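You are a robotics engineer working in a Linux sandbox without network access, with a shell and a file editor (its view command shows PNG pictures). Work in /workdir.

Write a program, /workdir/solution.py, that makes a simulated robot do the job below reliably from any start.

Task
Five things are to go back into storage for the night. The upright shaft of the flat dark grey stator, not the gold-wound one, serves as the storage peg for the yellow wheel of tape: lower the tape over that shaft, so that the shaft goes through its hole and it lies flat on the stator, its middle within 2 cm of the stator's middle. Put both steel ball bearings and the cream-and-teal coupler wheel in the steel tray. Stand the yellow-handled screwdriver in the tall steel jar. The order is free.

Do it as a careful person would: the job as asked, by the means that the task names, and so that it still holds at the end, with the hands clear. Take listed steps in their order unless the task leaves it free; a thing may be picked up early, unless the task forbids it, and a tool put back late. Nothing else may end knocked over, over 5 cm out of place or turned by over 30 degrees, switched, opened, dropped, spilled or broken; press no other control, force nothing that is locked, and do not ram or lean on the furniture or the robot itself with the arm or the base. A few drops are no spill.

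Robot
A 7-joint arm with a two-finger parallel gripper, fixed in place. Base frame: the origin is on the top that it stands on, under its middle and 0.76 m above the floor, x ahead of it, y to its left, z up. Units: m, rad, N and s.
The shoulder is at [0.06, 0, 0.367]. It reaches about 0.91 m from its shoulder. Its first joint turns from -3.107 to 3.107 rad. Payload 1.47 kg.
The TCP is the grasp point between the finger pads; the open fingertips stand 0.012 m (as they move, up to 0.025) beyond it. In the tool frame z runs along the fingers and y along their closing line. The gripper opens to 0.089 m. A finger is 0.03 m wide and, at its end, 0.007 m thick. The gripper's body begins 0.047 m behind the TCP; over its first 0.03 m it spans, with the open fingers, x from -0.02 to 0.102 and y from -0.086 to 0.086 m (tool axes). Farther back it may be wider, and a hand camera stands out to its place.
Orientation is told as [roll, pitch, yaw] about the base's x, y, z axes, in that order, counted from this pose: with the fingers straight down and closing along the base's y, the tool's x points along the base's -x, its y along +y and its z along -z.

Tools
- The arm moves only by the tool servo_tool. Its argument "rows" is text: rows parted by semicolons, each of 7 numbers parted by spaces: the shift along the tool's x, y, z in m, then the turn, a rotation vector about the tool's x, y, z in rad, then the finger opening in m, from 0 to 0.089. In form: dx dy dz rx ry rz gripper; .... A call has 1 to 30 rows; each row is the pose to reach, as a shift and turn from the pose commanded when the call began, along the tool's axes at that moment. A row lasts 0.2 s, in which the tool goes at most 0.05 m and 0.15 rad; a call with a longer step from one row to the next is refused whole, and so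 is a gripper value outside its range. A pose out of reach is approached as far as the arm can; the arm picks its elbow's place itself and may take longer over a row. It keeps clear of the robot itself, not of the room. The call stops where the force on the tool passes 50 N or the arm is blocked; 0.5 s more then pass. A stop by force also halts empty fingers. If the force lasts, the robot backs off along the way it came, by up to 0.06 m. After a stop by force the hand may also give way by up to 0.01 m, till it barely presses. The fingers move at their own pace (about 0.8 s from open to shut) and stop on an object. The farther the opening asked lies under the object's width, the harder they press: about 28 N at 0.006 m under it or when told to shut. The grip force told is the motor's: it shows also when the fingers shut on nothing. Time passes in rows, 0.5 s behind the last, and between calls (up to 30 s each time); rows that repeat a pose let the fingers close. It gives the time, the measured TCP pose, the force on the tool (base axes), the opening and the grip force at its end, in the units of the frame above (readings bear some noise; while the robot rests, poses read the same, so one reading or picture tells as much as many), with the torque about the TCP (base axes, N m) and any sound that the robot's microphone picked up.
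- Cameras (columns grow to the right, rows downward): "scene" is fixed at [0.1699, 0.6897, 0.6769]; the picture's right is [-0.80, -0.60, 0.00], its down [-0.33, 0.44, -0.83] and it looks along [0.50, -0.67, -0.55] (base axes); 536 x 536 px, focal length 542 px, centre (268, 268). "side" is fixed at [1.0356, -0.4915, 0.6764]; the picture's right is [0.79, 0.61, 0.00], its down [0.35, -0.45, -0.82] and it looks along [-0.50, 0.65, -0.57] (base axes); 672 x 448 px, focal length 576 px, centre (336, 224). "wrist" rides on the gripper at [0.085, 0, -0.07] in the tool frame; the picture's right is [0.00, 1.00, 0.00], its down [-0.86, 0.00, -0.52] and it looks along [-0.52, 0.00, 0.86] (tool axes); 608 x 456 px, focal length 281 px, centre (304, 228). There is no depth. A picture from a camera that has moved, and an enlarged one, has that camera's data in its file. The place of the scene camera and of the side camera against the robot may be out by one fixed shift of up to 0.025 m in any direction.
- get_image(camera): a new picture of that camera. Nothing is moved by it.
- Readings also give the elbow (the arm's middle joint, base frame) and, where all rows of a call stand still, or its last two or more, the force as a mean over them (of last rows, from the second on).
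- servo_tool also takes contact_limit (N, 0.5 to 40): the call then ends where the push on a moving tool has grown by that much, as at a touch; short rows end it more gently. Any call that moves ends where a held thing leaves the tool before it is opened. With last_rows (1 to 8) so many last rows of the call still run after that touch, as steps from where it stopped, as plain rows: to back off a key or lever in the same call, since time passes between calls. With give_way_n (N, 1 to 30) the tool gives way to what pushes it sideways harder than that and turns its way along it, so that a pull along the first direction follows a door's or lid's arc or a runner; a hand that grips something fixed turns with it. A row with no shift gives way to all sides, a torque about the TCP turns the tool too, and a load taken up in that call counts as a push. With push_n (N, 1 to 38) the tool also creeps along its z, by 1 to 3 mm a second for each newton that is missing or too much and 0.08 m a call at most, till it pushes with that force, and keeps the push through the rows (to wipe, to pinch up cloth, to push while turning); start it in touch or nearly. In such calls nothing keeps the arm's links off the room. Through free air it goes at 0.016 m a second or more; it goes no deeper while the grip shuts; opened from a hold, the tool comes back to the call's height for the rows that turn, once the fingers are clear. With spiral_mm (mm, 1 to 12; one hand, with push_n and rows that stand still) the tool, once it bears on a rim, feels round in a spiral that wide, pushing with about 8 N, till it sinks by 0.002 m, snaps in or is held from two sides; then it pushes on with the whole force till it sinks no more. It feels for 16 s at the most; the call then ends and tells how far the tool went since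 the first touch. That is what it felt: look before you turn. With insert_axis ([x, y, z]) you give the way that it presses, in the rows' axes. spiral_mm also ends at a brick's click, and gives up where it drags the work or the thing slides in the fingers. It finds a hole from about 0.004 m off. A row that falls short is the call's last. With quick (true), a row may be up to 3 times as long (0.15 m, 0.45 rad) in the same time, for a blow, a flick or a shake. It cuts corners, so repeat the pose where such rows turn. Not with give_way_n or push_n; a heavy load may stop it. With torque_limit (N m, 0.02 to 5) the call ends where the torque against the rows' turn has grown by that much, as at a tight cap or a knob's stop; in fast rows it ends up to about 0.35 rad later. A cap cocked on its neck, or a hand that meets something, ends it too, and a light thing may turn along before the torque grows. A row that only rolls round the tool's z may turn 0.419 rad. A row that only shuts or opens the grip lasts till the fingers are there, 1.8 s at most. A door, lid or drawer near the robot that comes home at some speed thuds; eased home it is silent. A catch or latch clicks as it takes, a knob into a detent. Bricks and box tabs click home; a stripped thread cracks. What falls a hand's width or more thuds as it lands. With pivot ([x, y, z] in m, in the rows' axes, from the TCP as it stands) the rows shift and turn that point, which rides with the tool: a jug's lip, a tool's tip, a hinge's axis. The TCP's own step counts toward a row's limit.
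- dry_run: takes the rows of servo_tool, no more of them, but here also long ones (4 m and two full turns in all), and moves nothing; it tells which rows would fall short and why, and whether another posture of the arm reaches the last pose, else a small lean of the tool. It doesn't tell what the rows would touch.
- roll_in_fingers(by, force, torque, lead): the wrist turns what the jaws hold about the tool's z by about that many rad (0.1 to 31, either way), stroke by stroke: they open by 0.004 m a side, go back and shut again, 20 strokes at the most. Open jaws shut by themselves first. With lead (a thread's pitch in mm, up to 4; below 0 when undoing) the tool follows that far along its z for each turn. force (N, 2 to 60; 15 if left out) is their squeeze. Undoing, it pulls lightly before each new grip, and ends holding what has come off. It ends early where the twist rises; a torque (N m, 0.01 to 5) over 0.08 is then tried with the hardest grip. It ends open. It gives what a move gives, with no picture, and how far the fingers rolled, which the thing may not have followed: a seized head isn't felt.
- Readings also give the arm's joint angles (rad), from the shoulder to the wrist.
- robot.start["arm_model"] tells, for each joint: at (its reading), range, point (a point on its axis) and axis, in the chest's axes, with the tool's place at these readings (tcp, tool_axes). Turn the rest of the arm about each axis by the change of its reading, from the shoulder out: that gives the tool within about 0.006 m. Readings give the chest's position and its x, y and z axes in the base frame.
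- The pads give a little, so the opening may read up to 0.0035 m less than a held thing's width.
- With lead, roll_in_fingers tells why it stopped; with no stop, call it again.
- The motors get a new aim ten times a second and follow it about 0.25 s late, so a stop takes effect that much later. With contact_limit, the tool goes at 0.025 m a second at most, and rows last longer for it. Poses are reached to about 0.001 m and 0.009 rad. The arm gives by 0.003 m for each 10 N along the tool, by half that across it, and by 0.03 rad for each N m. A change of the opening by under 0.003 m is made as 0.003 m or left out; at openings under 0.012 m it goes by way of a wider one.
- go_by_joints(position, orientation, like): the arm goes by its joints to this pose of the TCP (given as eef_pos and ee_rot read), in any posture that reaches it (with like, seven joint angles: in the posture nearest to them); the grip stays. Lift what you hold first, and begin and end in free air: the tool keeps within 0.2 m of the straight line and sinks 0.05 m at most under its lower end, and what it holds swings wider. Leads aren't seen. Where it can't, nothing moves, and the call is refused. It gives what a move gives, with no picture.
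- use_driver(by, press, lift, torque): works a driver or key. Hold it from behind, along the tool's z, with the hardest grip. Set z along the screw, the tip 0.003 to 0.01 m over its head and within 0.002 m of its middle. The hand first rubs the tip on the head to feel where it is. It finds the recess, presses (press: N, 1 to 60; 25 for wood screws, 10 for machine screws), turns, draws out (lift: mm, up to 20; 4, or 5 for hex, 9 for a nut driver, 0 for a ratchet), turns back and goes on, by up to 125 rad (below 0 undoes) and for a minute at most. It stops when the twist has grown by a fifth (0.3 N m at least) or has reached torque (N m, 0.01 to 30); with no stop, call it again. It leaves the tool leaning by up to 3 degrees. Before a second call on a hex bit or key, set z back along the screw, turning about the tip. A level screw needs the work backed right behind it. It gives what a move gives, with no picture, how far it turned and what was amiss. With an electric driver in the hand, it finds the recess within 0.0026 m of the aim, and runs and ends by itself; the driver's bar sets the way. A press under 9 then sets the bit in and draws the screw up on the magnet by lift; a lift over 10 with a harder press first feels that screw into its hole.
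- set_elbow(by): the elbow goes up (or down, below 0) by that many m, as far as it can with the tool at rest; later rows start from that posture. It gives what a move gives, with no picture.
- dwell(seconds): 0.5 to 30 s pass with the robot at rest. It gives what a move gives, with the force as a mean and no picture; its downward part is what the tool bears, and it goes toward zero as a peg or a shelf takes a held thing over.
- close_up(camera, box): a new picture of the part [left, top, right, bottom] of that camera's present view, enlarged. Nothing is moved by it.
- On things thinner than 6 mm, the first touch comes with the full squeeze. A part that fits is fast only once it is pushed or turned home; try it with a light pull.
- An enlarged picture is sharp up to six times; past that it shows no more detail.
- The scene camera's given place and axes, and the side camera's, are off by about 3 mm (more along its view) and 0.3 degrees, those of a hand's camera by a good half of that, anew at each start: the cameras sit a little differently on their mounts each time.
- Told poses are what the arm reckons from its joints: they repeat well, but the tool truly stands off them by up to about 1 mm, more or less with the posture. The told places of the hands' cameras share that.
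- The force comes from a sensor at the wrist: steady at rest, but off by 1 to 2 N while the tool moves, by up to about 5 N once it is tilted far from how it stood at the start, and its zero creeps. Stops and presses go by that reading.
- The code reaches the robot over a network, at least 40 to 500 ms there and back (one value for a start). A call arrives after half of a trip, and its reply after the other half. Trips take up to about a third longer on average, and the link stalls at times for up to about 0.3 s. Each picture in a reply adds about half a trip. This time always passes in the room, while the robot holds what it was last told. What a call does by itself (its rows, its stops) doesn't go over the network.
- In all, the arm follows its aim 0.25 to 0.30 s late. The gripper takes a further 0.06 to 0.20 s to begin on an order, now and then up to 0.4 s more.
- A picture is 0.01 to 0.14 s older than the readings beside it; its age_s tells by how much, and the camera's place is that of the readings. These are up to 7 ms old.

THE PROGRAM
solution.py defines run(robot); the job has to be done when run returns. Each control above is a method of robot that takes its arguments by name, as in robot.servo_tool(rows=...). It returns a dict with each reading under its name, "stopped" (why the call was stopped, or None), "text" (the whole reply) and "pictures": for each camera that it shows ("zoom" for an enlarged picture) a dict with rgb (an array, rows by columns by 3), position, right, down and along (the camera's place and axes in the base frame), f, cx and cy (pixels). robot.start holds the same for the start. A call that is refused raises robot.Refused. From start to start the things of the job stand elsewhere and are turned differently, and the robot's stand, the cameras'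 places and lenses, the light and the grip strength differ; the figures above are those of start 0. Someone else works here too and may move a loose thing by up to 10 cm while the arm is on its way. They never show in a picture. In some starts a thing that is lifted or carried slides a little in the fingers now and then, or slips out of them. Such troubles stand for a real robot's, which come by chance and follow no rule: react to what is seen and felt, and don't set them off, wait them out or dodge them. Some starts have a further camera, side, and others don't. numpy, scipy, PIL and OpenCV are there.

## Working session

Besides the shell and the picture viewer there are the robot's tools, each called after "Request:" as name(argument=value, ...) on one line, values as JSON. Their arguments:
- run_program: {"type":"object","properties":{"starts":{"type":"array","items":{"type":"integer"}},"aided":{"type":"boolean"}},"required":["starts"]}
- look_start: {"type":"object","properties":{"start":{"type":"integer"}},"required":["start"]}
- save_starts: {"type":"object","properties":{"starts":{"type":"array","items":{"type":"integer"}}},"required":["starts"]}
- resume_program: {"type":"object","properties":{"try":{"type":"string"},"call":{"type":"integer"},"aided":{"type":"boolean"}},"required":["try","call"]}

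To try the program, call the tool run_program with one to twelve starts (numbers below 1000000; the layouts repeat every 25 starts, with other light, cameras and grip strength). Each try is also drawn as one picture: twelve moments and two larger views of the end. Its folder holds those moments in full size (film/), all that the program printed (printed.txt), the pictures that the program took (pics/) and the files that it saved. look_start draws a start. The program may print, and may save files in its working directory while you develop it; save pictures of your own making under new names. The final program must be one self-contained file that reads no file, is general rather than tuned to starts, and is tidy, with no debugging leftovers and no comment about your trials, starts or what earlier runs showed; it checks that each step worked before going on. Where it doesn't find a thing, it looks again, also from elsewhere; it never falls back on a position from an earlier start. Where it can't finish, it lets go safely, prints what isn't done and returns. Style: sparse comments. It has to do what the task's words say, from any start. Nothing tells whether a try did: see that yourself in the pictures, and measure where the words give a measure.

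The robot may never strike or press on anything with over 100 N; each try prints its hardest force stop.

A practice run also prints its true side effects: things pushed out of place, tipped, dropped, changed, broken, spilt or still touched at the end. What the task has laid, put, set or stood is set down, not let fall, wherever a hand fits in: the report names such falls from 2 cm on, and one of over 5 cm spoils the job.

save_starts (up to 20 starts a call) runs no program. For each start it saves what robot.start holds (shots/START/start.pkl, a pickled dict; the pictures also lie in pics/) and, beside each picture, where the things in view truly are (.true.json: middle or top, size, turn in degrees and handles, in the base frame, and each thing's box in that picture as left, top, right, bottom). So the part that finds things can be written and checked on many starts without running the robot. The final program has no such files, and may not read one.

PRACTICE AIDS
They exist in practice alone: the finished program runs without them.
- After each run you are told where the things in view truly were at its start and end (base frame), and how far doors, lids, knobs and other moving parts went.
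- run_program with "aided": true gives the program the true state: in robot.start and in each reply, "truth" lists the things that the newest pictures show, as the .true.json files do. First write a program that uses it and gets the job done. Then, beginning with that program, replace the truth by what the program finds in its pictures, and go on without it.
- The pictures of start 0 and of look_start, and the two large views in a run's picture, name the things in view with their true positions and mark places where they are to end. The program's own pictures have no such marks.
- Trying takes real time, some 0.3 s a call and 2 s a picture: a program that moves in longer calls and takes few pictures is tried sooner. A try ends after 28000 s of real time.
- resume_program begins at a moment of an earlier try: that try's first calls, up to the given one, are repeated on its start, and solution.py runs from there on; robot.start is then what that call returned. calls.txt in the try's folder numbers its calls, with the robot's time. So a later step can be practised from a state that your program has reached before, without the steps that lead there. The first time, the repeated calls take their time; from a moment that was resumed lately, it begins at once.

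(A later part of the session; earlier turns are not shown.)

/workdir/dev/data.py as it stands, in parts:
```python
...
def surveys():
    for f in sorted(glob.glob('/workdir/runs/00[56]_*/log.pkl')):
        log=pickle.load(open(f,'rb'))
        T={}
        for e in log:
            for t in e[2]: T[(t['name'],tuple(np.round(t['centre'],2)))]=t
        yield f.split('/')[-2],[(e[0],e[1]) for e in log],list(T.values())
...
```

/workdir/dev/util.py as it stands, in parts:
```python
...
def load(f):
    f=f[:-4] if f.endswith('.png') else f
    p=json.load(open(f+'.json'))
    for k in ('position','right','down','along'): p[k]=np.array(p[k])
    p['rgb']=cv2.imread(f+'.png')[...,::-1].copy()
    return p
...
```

Request:
run_program(starts=[1,2,3,4,5,6], aided=true)

```text
start 1: the program ran to its end; ended at 148 s after 88 calls; force stops 0; side effects: tape tipped; picture: runs/008_start1/film.png
truly, at the start (base frame, m): insulating tape roll middle [0.657, 0.151, 0.009], turned -172.0 degrees; half-stripped stator middle [0.49, 0.284, 0.013], turned 8.0 degrees; ball bearing middle [0.56, 0.085, 0.005], turned -15.0 degrees; steel parts tray middle [0.753, 0.003, 0.018], turned 97.0 degrees; ball bearing middle [0.488, 0.16, 0.005], turned -80.0 degrees; mixer coupler middle [0.541, -0.049, 0.013], turned -163.0 degrees; yellow screwdriver middle [0.333, 0.036, 0.008], turned 70.0 degrees; steel mixer jar middle [0.837, 0.182, 0.061], turned -169.0 degrees; blue pipe stand middle [0.685, 0.338, 0.048], turned 0.0 degrees; test probe middle [0.366, 0.168, 0.003], turned 90.0 degrees; test probe middle [0.373, 0.188, 0.003], turned 90.0 degrees
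truly, at the end (base frame, m): insulating tape roll middle [0.483, 0.25, 0.05], turned 157.0 degrees; half-stripped stator middle [0.49, 0.284, 0.013], turned 8.0 degrees; ball bearing middle [0.752, 0.038, 0.009], turned 47.0 degrees; steel parts tray middle [0.754, 0.003, 0.018], turned 97.0 degrees; ball bearing middle [0.788, -0.008, 0.009], turned -87.0 degrees; mixer coupler middle [0.702, -0.015, 0.017], turned -159.0 degrees; yellow screwdriver middle [0.356, 0.028, 0.008], turned 70.0 degrees; steel mixer jar middle [0.837, 0.182, 0.061], turned -169.0 degrees; blue pipe stand middle [0.685, 0.338, 0.048], turned 0.0 degrees; 128 mm rewound stator middle [0.685, 0.344, 0.131], turned 0.0 degrees; rotor shell middle [0.685, 0.344, 0.12], turned 0.0 degrees; corrugated card pad middle [0.756, 0.246, 0.002], turned 0.0 degrees; marker cap middle [0.598, 0.291, 0.006], turned -45.0 degrees; club hammer middle [1.014, 0.173, 0.02], turned -91.0 degrees
truly, parts that move: stator shaft slides from 0 (shut) to 10 (open) mm: 0 at the start, 0 to 0 on the way, 0 at the end; blue motor shaft turns from 0 (shut) to 360 (open) degrees: -0 at the start, -0 to -0 on the way, -0 at the end
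TROUBLE tape the stator is not where it was
TROUBLE driver stopped in row 6: the held thing left the tool; the commanded pose is now the measured one

start 2: the program ran to its end; ended at 161 s after 95 calls; force stops 0; side effects: none; picture: runs/008_start2/film.png
truly, at the start (base frame, m): insulating tape roll middle [0.726, 0.201, 0.009], turned -160.0 degrees; half-stripped stator middle [0.598, 0.187, 0.013], turned 93.0 degrees; ball bearing middle [0.371, 0.154, 0.005], turned -41.0 degrees; steel parts tray middle [0.839, -0.028, 0.018], turned 108.0 degrees; ball bearing middle [0.466, 0.129, 0.005], turned -78.0 degrees; mixer coupler middle [0.624, 0.043, 0.013], turned -172.0 degrees; yellow screwdriver middle [0.433, 0.036, 0.008], turned 70.0 degrees; steel mixer jar middle [0.84, 0.148, 0.062], turned 0.0 degrees; blue pipe stand middle [0.785, 0.338, 0.048], turned 0.0 degrees; 130 mm rewound stator middle [0.384, 0.58, 0.338], turned 0.0 degrees; 130 mm burnt stator middle [0.384, 0.58, 0.312], turned 46.0 degrees; 130 mm old stator middle [0.383, 0.581, 0.287], turned 10.0 degrees; 130 mm old stator middle [0.383, 0.58, 0.262], turned -133.0 degrees; split pin packet middle [0.5, 0.574, 0.278], turned 20.0 degrees; 110 mm eight-pole stator middle [0.248, 0.563, 0.289], turned 0.0 degrees; 130 mm burnt stator middle [0.382, 0.58, 0.237], turned 94.0 degrees
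truly, at the end (base frame, m): insulating tape roll middle [0.598, 0.185, 0.034], turned -160.0 degrees; half-stripped stator middle [0.598, 0.187, 0.013], turned 93.0 degrees; ball bearing middle [0.847, -0.008, 0.009], turned -52.0 degrees; steel parts tray middle [0.84, -0.028, 0.018], turned 108.0 degrees; ball bearing middle [0.831, -0.062, 0.009], turned -155.0 degrees; mixer coupler middle [0.78, -0.031, 0.017], turned -159.0 degrees; yellow screwdriver middle [0.853, 0.107, 0.111], turned 130.0 degrees; steel mixer jar middle [0.84, 0.148, 0.062], turned 0.0 degrees; blue pipe stand middle [0.785, 0.338, 0.048], turned 0.0 degrees; stator shaft middle [0.598, 0.187, 0.046], slid to -0.0 (shut 0.0, open 0.01); test probe middle [0.466, 0.168, 0.003], turned 90.0 degrees; test probe middle [0.473, 0.188, 0.003], turned 90.0 degrees; test lead middle [0.41, 0.288, 0.028]; test lead middle [0.419, 0.298, 0.03]; slot paper offcut middle [0.341, 0.268, 0.0], its own corners [[0.33, 0.248, 0.0], [0.362, 0.276, 0.0], [0.351, 0.288, 0.0], [0.32, 0.26, 0.0]], 100% lying open; sound bar power key middle [0.323, 0.341, 0.05], slid to -0.0 (shut 0.0, open 0.002)
truly, parts that move: stator shaft slides from 0 (shut) to 10 (open) mm: 0 at the start, 0 to 0 on the way, -0 at the end; sound bar power key slides from 0 (shut) to 2 (open) mm: -0 at the start, -0 to -0 on the way, -0 at the end; blue motor shaft turns from 0 (shut) to 360 (open) degrees: -0 at the start, -0 to -0 on the way, -0 at the end
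TROUBLE driver the arm fell short

start 3: the program ran to its end; ended at 147 s after 91 calls; force stops 0; side effects: none; picture: runs/008_start3/film.png
truly, at the start (base frame, m): insulating tape roll middle [0.624, 0.155, 0.009], turned -84.0 degrees; half-stripped stator middle [0.49, 0.284, 0.013], turned 8.0 degrees; ball bearing middle [0.622, 0.234, 0.005], turned -167.0 degrees; steel parts tray middle [0.72, -0.01, 0.018], turned 90.0 degrees; ball bearing middle [0.498, 0.173, 0.005], turned 172.0 degrees; mixer coupler middle [0.561, 0.052, 0.013], turned 49.0 degrees; yellow screwdriver middle [0.333, 0.036, 0.008], turned 70.0 degrees; steel mixer jar middle [0.863, 0.151, 0.061], turned -160.0 degrees; blue pipe stand middle [0.685, 0.338, 0.048], turned 0.0 degrees
truly, at the end (base frame, m): insulating tape roll middle [0.464, 0.257, 0.034], turned -60.0 degrees; half-stripped stator middle [0.49, 0.284, 0.013], turned 8.0 degrees; ball bearing middle [0.74, 0.025, 0.009], turned -170.0 degrees; steel parts tray middle [0.72, -0.01, 0.018], turned 90.0 degrees; ball bearing middle [0.737, -0.041, 0.009], turned 175.0 degrees; mixer coupler middle [0.666, -0.007, 0.017], turned 50.0 degrees; yellow screwdriver middle [0.687, 0.122, 0.008], turned 101.0 degrees; steel mixer jar middle [0.868, 0.151, 0.061], turned -158.0 degrees; blue pipe stand middle [0.685, 0.338, 0.048], turned 0.0 degrees; stator shaft middle [0.49, 0.284, 0.046], slid to 0.0 (shut 0.0, open 0.01); test probe middle [0.366, 0.168, 0.003], turned 90.0 degrees; test probe middle [0.373, 0.188, 0.003], turned 90.0 degrees; 128 mm rewound stator middle [0.685, 0.344, 0.131], turned 0.0 degrees; rotor shell middle [0.685, 0.344, 0.12], turned 0.0 degrees;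 test lead middle [0.31, 0.288, 0.028]; test lead middle [0.319, 0.298, 0.03]
truly, parts that move: stator shaft slides from 0 (shut) to 10 (open) mm: 0 at the start, 0 to 0 on the way, 0 at the end; blue motor shaft turns from 0 (shut) to 360 (open) degrees: -0 at the start, -0 to -0 on the way, -0 at the end
TROUBLE tape the stator is not where it was
TROUBLE driver the jar is not where it was

start 4: the program ran to its end; ended at 163 s after 90 calls; force stops 0; side effects: none; picture: runs/008_start4/film.png
truly, at the start (base frame, m): insulating tape roll middle [0.643, 0.187, 0.009], turned -1.0 degrees; half-stripped stator middle [0.49, 0.284, 0.013], turned 8.0 degrees; ball bearing middle [0.606, 0.062, 0.005], turned 65.0 degrees; steel parts tray middle [0.781, -0.011, 0.018], turned 89.0 degrees; ball bearing middle [0.402, 0.129, 0.005], turned 40.0 degrees; mixer coupler middle [0.585, -0.064, 0.013], turned -6.0 degrees; yellow screwdriver middle [0.333, 0.036, 0.008], turned 70.0 degrees; steel mixer jar middle [0.868, 0.17, 0.061], turned -127.0 degrees; blue pipe stand middle [0.726, 0.356, 0.048], turned -82.0 degrees; stator shaft middle [0.49, 0.284, 0.046], slid to 0.0 (shut 0.0, open 0.01); test probe middle [0.366, 0.168, 0.003], turned 90.0 degrees; test probe middle [0.373, 0.188, 0.003], turned 90.0 degrees; test lead middle [0.319, 0.298, 0.03]; test lead middle [0.31, 0.288, 0.028]; marker cap middle [0.598, 0.291, 0.006], turned -45.0 degrees; blue motor shaft middle [0.549, 0.415, 0.077], turned to -0.0 degrees (shut 0.0, open 360.0)
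truly, at the end (base frame, m): insulating tape roll middle [0.489, 0.284, 0.034], turned 4.0 degrees; half-stripped stator middle [0.49, 0.284, 0.013], turned 8.0 degrees; ball bearing middle [0.768, -0.038, 0.009], turned -3.0 degrees; steel parts tray middle [0.781, -0.011, 0.018], turned 89.0 degrees; ball bearing middle [0.797, 0.006, 0.009], turned 33.0 degrees; mixer coupler middle [0.729, 0.008, 0.017], turned -11.0 degrees; yellow screwdriver middle [0.35, 0.035, 0.008], turned 71.0 degrees; steel mixer jar middle [0.868, 0.17, 0.061], turned -127.0 degrees; blue pipe stand middle [0.726, 0.356, 0.048], turned -82.0 degrees; 128 mm rewound stator middle [0.732, 0.357, 0.131], turned -82.0 degrees; rotor shell middle [0.732, 0.357, 0.12], turned -82.0 degrees; corrugated card pad middle [0.756, 0.246, 0.002], turned 0.0 degrees; marker cap middle [0.598, 0.291, 0.006], turned -45.0 degrees; club hammer middle [1.014, 0.173, 0.02], turned -91.0 degrees; stator shaft middle [0.49, 0.284, 0.046], slid to 0.0 (shut 0.0, open 0.01); blue motor shaft middle [0.549, 0.415, 0.077], turned to -0.0 degrees (shut 0.0, open 360.0)
truly, parts that move: stator shaft slides from 0 (shut) to 10 (open) mm: 0 at the start, 0 to 0 on the way, 0 at the end; blue motor shaft turns from 0 (shut) to 360 (open) degrees: -0 at the start, -0 to -0 on the way, -0 at the end
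TROUBLE driver stopped in row 5: the held thing left the tool; the commanded pose is now the measured one

start 5: the program ran to its end; ended at 145 s after 88 calls; force stops 0; side effects: none; picture: runs/008_start5/film.png
truly, at the start (base frame, m): insulating tape roll middle [0.521, 0.116, 0.009], turned -66.0 degrees; half-stripped stator middle [0.49, 0.284, 0.013], turned 8.0 degrees; ball bearing middle [0.642, 0.231, 0.005], turned 87.0 degrees; steel parts tray middle [0.72, -0.01, 0.018], turned 90.0 degrees; ball bearing middle [0.455, 0.145, 0.005], turned -8.0 degrees; mixer coupler middle [0.488, -0.081, 0.013], turned -47.0 degrees; yellow screwdriver middle [0.333, 0.036, 0.008], turned 70.0 degrees; steel mixer jar middle [0.845, 0.175, 0.061], turned -82.0 degrees; blue pipe stand middle [0.685, 0.338, 0.048], turned 0.0 degrees
truly, at the end (base frame, m): insulating tape roll middle [0.491, 0.284, 0.034], turned -41.0 degrees; half-stripped stator middle [0.49, 0.284, 0.013], turned 8.0 degrees; ball bearing middle [0.725, 0.027, 0.009], turned 78.0 degrees; steel parts tray middle [0.72, -0.01, 0.018], turned 90.0 degrees; ball bearing middle [0.755, -0.025, 0.009], turned -13.0 degrees; mixer coupler middle [0.666, -0.022, 0.017], turned -42.0 degrees; yellow screwdriver middle [0.328, 0.015, 0.008], turned -118.0 degrees; steel mixer jar middle [0.845, 0.175, 0.061], turned -82.0 degrees; blue pipe stand middle [0.685, 0.338, 0.048], turned 0.0 degrees; 128 mm rewound stator middle [0.685, 0.344, 0.131], turned 0.0 degrees; rotor shell middle [0.685, 0.344, 0.12], turned 0.0 degrees; corrugated card pad middle [0.756, 0.246, 0.002], turned 0.0 degrees; marker cap middle [0.598, 0.291, 0.006], turned -45.0 degrees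; club hammer middle [1.014, 0.173, 0.02], turned -91.0 degrees; stator shaft middle [0.49, 0.284, 0.046], slid to -0.0 (shut 0.0, open 0.01)
truly, parts that move: stator shaft slides from 0 (shut) to 10 (open) mm: 0 at the start, 0 to 0 on the way, -0 at the end; blue motor shaft turns from 0 (shut) to 360 (open) degrees: -0 at the start, -0 to -0 on the way, -0 at the end
TROUBLE driver stopped in row 2: the held thing left the tool; the commanded pose is now the measured one

start 6: the program ran to its end; ended at 196 s after 99 calls; force stops 0; side effects: none; picture: runs/008_start6/film.png
truly, at the start (base frame, m): insulating tape roll middle [0.619, 0.151, 0.009], turned -9.0 degrees; half-stripped stator middle [0.54, 0.284, 0.013], turned 8.0 degrees; ball bearing middle [0.493, -0.071, 0.005], turned 132.0 degrees; steel parts tray middle [0.77, -0.01, 0.018], turned 90.0 degrees; ball bearing middle [0.591, -0.009, 0.005], turned -102.0 degrees; mixer coupler middle [0.563, 0.057, 0.013], turned 4.0 degrees; yellow screwdriver middle [0.383, 0.036, 0.008], turned 70.0 degrees; steel mixer jar middle [0.89, 0.18, 0.061], turned 12.0 degrees; blue pipe stand middle [0.735, 0.338, 0.048], turned 0.0 degrees
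truly, at the end (base frame, m): insulating tape roll middle [0.541, 0.284, 0.034], turned -5.0 degrees; half-stripped stator middle [0.54, 0.284, 0.013], turned 8.0 degrees; ball bearing middle [0.753, -0.059, 0.009], turned 97.0 degrees; steel parts tray middle [0.77, -0.01, 0.018], turned 90.0 degrees; ball bearing middle [0.786, -0.009, 0.009], turned -104.0 degrees; mixer coupler middle [0.715, -0.009, 0.017], turned 4.0 degrees; yellow screwdriver middle [0.889, 0.139, 0.113], turned 96.0 degrees; steel mixer jar middle [0.89, 0.18, 0.061], turned 12.0 degrees; blue pipe stand middle [0.735, 0.338, 0.048], turned 0.0 degrees; test probe middle [0.416, 0.168, 0.003], turned 90.0 degrees; test probe middle [0.423, 0.188, 0.003], turned 90.0 degrees; stator shaft middle [0.54, 0.284, 0.046], slid to -0.0 (shut 0.0, open 0.01); test lead middle [0.36, 0.288, 0.028]; test lead middle [0.369, 0.298, 0.03]; 128 mm rewound stator middle [0.735, 0.344, 0.131], turned 0.0 degrees
truly, parts that move: stator shaft slides from 0 (shut) to 10 (open) mm: 0 at the start, 0 to 0 on the way, -0 at the end; blue motor shaft turns from 0 (shut) to 360 (open) degrees: -0 at the start, -0 to -0 on the way, -0 at the end
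```

```bash
cd /workdir; cat > dev/tr.py <<'E'
import sys,pickle,numpy as np
# prints how the true places changed along a try
for d in sys.argv[1:]:
    L=pickle.load(open(d+'/log.pkl','rb')); last={}
    print(d)
    for e in L:
        for t in e['truth'] or []:
            nm=t['name']; p=np.array(t['centre'])
            prev=last.setdefault(nm,[])
            if not prev or (nm=='ball bearing' and len(prev)<2 and np.linalg.norm(p-prev[0])>0.03): prev.append(p); continue
            if min(np.linalg.norm(p-q) for q in prev)>0.0025:
                print('  #%d'%e['n'],nm[-10:],p.round(3).tolist(),'yaw',t.get('yaw'),'tilt',t.get('tilt'),'tcp',np.round(e['state']['eef_pos'],3).tolist())
                prev.append(p)
E
python3 dev/tr.py runs/008_start1 runs/008_start3; for s in 1 4 5; do echo S$s; grep -B12 -A8 "TROUBLE driver" runs/008_start$s/log.txt | cut -c1-250 | sed 's/ q \[[^]]*\]//' | tail -14 | head -10; done
```

```text
runs/008_start1
  #4 test probe [0.373, 0.188, 0.003] yaw 90.0 tilt 90 tcp [0.476, 0.062, 0.36]
  #4 test lead [0.319, 0.298, 0.03] yaw None tilt None tcp [0.476, 0.062, 0.36]
  #18 er coupler [0.702, -0.016, 0.062] yaw -159.0 tilt 1 tcp [0.701, -0.016, 0.082]
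  #23 er coupler [0.702, -0.015, 0.017] yaw -159.0 tilt 0 tcp [0.702, -0.016, 0.126]
  #27 e clipping [0.672, 0.24, 0.001] yaw 78.0 tilt 0 tcp [0.657, 0.151, 0.065]
  #33  tape roll [0.463, 0.266, 0.089] yaw -153.0 tilt 0 tcp [0.463, 0.266, 0.107]
  #37  tape roll [0.483, 0.25, 0.05] yaw 157.0 tilt 90 tcp [0.462, 0.266, 0.187]
  #47 ll bearing [0.751, 0.039, 0.054] yaw 47.0 tilt 0 tcp [0.752, 0.036, 0.077]
  #52 ll bearing [0.752, 0.038, 0.009] yaw 47.0 tilt 0 tcp [0.752, 0.037, 0.121]
  #56 e clipping [0.354, 0.293, 0.001] yaw 132.0 tilt 0 tcp [0.488, 0.161, 0.056]
  #62 ll bearing [0.787, -0.008, 0.056] yaw -84.0 tilt 6 tcp [0.785, -0.008, 0.078]
  #67 ll bearing [0.788, -0.008, 0.009] yaw -87.0 tilt 0 tcp [0.784, -0.008, 0.121]
  #75 per offcut [0.203, 0.271, 0.0] yaw None tilt None tcp [0.416, 0.007, 0.026]
  #77 crewdriver [0.334, 0.037, 0.068] yaw 69.0 tilt 92 tcp [0.415, 0.006, 0.086]
  #79 crewdriver [0.356, 0.028, 0.008] yaw 70.0 tilt 92 tcp [0.416, 0.007, 0.236]
runs/008_start3
  #4 test probe [0.373, 0.188, 0.003] yaw 90.0 tilt 90 tcp [0.472, 0.079, 0.36]
  #4 test lead [0.319, 0.298, 0.03] yaw None tilt None tcp [0.472, 0.079, 0.36]
  #18 er coupler [0.666, -0.007, 0.063] yaw 50.0 tilt 0 tcp [0.666, -0.008, 0.082]
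  #23 er coupler [0.666, -0.007, 0.017] yaw 50.0 tilt 0 tcp [0.666, -0.008, 0.125]
  #25 e clipping [0.699, 0.234, 0.001] yaw 110.0 tilt 0 tcp [0.625, 0.156, 0.129]
  #33  tape roll [0.462, 0.262, 0.088] yaw -61.0 tilt 0 tcp [0.463, 0.263, 0.108]
  #37  tape roll [0.464, 0.257, 0.034] yaw -60.0 tilt 0 tcp [0.462, 0.262, 0.188]
  #48 ll bearing [0.738, 0.026, 0.055] yaw -170.0 tilt 0 tcp [0.735, 0.02, 0.08]
  #53 ll bearing [0.74, 0.025, 0.009] yaw -170.0 tilt 0 tcp [0.735, 0.02, 0.122]
  #56 e clipping [0.354, 0.293, 0.001] yaw 132.0 tilt 0 tcp [0.498, 0.175, 0.126]
  #64 ll bearing [0.737, -0.041, 0.055] yaw 175.0 tilt 0 tcp [0.737, -0.04, 0.075]
  #69 ll bearing [0.737, -0.041, 0.009] yaw 175.0 tilt 0 tcp [0.737, -0.04, 0.119]
  #79 crewdriver [0.333, 0.036, 0.068] yaw 71.0 tilt 92 tcp [0.416, 0.007, 0.087]
  #81 crewdriver [0.629, 0.107, 0.168] yaw 97.0 tilt 145 tcp [0.666, 0.114, 0.25]
  #85 crewdriver [0.687, 0.122, 0.008] yaw 101.0 tilt 92 tcp [0.665, 0.114, 0.33]
  #85  mixer jar [0.868, 0.151, 0.061] yaw -158.0 tilt 0 tcp [0.665, 0.114, 0.33]
S1
 #75 get_image wrist 
jar poses [0.8405, 0.1019, 0.351, 0.2387, 1.5415, 0.3572] [0.836, 0.1214, 0.214, 0.2387, 1.5415, 0.3572] [0.8425, 0.0929, 0.1921, 0.2453, 1.5449, 0.5933]
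 #76 servo t 125.8000 [0.4152 0.0064 0.0863] F [0.2000 -0.5000 -1.1000] gap 0.0228 24N ez 0.64 
 #77 get_image wrist 
 #78 servo t 127.9000 [0.4156 0.0068 0.2365] F [0.5000 0.0000 -0.4000] gap 0.0106 0N ez 0.66 stopped in row 6: the held thing left the tool; the commanded pose is now the measured one heard: thud
TROUBLE driver stopped in row 6: the held thing left the tool; the commanded pose is now the measured one
 #79 get_image wrist 
 #80 servo t 129.8000 [0.4157 0.0068 0.2364] F [-0.1000 0.0000 -0.3000] gap 0.0884 0N ez 0.66 
 #81 servo t 131.5000 [0.4152 0.0075 0.3169] F [0.0000 0.1000 -0.1000] gap 0.0884 0N ez 0.65 
 #82 get_image wrist 
S4
 #77 get_image wrist 
jar poses [0.8686, 0.0927, 0.351, 0.2196, 1.5415, 0.3502] [0.8645, 0.1123, 0.214, 0.2196, 1.5415, 0.3502] [0.8705, 0.0837, 0.1921, 0.2262, 1.5448, 0.5863]
 #78 servo t 140.1000 [0.4165 0.0058 0.0862] F [-0.3000 -0.7000 -0.7000] gap 0.0228 28N ez 0.64 
 #79 get_image wrist 
 #80 servo t 142.1000 [0.4173 0.0055 0.1969] F [-0.3000 -0.4000 0.4000] gap 0.0088 0N ez 0.66 stopped in row 5: the held thing left the tool; the commanded pose is now the measured one heard: thud
TROUBLE driver stopped in row 5: the held thing left the tool; the commanded pose is now the measured one
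 #81 get_image wrist 
 #82 servo t 144.3000 [0.4172 0.0056 0.1966] F [-0.6000 -0.4000 0.1000] gap 0.0887 0N ez 0.66 
 #83 servo t 145.4000 [0.4175 0.0051 0.2770] F [-0.3000 -0.2000 -0.1000] gap 0.0887 0N ez 0.65 
 #84 get_image wrist 
S5
 #75 servo t 123.7000 [0.4171 0.0056 0.0275] F [-0.1000 -0.1000 0.2000] gap 0.0420 0N ez 0.61 
 #76 servo t 124.9000 [0.4171 0.0056 0.0275] F [-0.1000 0.0000 0.4000] gap 0.0227 27N ez 0.61 
 #77 get_image wrist 
jar poses [0.8475, 0.0935, 0.351, 0.2262, 1.5415, 0.3502] [0.8432, 0.113, 0.214, 0.2262, 1.5415, 0.3502] [0.8495, 0.0845, 0.1921, 0.2327, 1.5448, 0.5863]
 #78 servo t 126.2000 [0.4166 0.0053 0.0876] F [0.0000 -0.1000 0.1000] gap 0.0100 0N ez 0.64 stopped in row 2: the held thing left the tool; the commanded pose is now the measured one
TROUBLE driver stopped in row 2: the held thing left the tool; the commanded pose is now the measured one
 #79 get_image wrist 
 #80 servo t 127.9000 [0.4167 0.0053 0.0873] F [-0.2000 0.0000 0.1000] gap 0.0888 0N ez 0.64 
 #81 servo t 128.8000 [0.4165 0.0058 0.1676] F [-0.2000 0.1000 0.1000] gap 0.0888 0N ez 0.66 
 #82 get_image wrist 
```

```bash
cd /workdir; cat > dev/pp.py <<'E'
import sys,pickle,cv2,numpy as np
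# pp.py out cols width run:n run:n ...
out,cols,w=sys.argv[1],int(sys.argv[2]),int(sys.argv[3]); ims=[]; cache={}
import glob
for a in sys.argv[4:]:
    d,ns=a.split(':'); d=glob.glob('/workdir/runs/'+d.replace('_','_start'))[0]
    L=cache.setdefault(d,None) or pickle.load(open(d+'/log.pkl','rb')); cache[d]=L
    for n in ns.split(','):
        e=min(L,key=lambda e:abs(e['n']-int(n)))
        im=cv2.imdecode(e['pic']['rgb'],1)[...,::-1].copy()
        h=int(w*0.75); s=min(w/im.shape[1],h/im.shape[0]); im=cv2.resize(im,None,fx=s,fy=s,interpolation=cv2.INTER_AREA)
        c=np.zeros((h,w,3),np.uint8); c[:im.shape[0],:im.shape[1]]=im[:h,:w]
        cv2.putText(c,'%s #%d'%(a.split(':')[0],e['n']),(3,14),0,0.5,(0,255,255),1); ims.append(c)
while len(ims)%cols: ims.append(np.zeros_like(ims[0]))
cv2.imwrite(out,np.vstack([np.hstack(ims[i:i+cols]) for i in range(0,len(ims),cols)]))
E
python3 dev/pp.py v/a.png 4 456 008_1:75,77,79,33 008_4:77,79,81 008_3:33 008_5:77,79,82 008_3:81; for s in 1 3; do grep -B3 -A1 "TROUBLE tape" runs/008_start$s/log.txt | cut -c1-200; done;  grep -B4 -A1 "TROUBLE dr" runs/008_start3/log.txt | cut -c1-200; grep -B8 -A3 "TROUBLE dr" runs/008_start2/log.txt | cut -c1-330
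```

```text
 #32 servo t 64.8000 [0.4627 0.2655 0.1074] F [-0.5000 -0.3000 -0.6000] gap 0.0521 24N q [-0.0, 0.5, 0.6, 2.2, -0.5, 0.6, 0.4] ez 0.60 
 #33 get_image wrist 
see stator(0.4918,0.2849 a0.00 s0.96 b0.000) []
TROUBLE tape the stator is not where it was
 #34 get_image wrist 
 #32 servo t 59.6000 [0.4629 0.2626 0.1076] F [0.2000 0.1000 -0.3000] gap 0.0521 28N q [-0.1, 0.5, 0.7, 2.2, -0.6, 0.6, 0.3] ez 0.60 
 #33 get_image wrist 
see stator(0.4902,0.2848 a0.00 s0.98 b0.000) []
TROUBLE tape the stator is not where it was
 #34 get_image wrist 
 #79 get_image wrist 
 #80 servo t 127.6000 [0.6663 0.1141 0.2498] F [0.7000 -0.3000 -1.1000] gap 0.0228 28N q [-0.7, 0.5, 0.8, 2.0, -2.3, 0.2, 2.0] ez 0.61 
 #81 get_image wrist 
see jar(0.8622,0.1516 a0.00 s0.77 b0.000) []
TROUBLE driver the jar is not where it was
 #82 get_image wrist 
 #79 get_image wrist 
 #80 servo t 133.3000 [0.6409 0.1065 0.2483] F [1.9000 0.7000 -0.5000] gap 0.0228 19N q [-0.4, 0.3, 0.5, 2.0, -2.7, 0.1, 2.5] ez 0.63 
 #81 get_image wrist 
see jar(0.8379,0.1420 a0.00 s0.92 b0.000) [jar(0.8383,0.1430 a0.00 s0.90 b0.000)]
 #82 servo t 137.3000 [0.8367 0.0631 0.3503] F [3.2000 1.1000 0.0000] gap 0.0228 20N q [-0.9, 1.8, 1.7, 1.5, -3.1, 0.4, 1.6] ez 0.32 
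 #83 get_image wrist 
 #84 get_image scene 
 #85 servo t 139.0000 [0.8355 0.0702 0.3058] F [3.2000 1.3000 0.3000] gap 0.0228 20N q [-0.8, 2.1, 1.8, 1.5, -3.1, 0.4, 1.3] ez 0.24  out of reach, approached as far as the arm can: row 4 (row 4: joint 2, 5 at its end (1 is at the shoulder); short by 0.011 m and 0.017 rad)
TROUBLE driver the arm fell short
 #86 get_image wrist 
 #87 servo t 140.8000 [0.8353 0.0706 0.3063] F [3.2000 1.3000 1.2000] gap 0.0889 0N q [-0.8, 2.1, 1.8, 1.5, -3.1, 0.4, 1.3] ez 0.24 
 #88 servo t 142.5000 [0.8356 0.0705 0.3858] F [3.0000 1.1000 0.8000] gap 0.0889 0N q [-0.9, 1.8, 1.8, 1.5, -2.9, 0.5, 1.5] ez 0.32 
```

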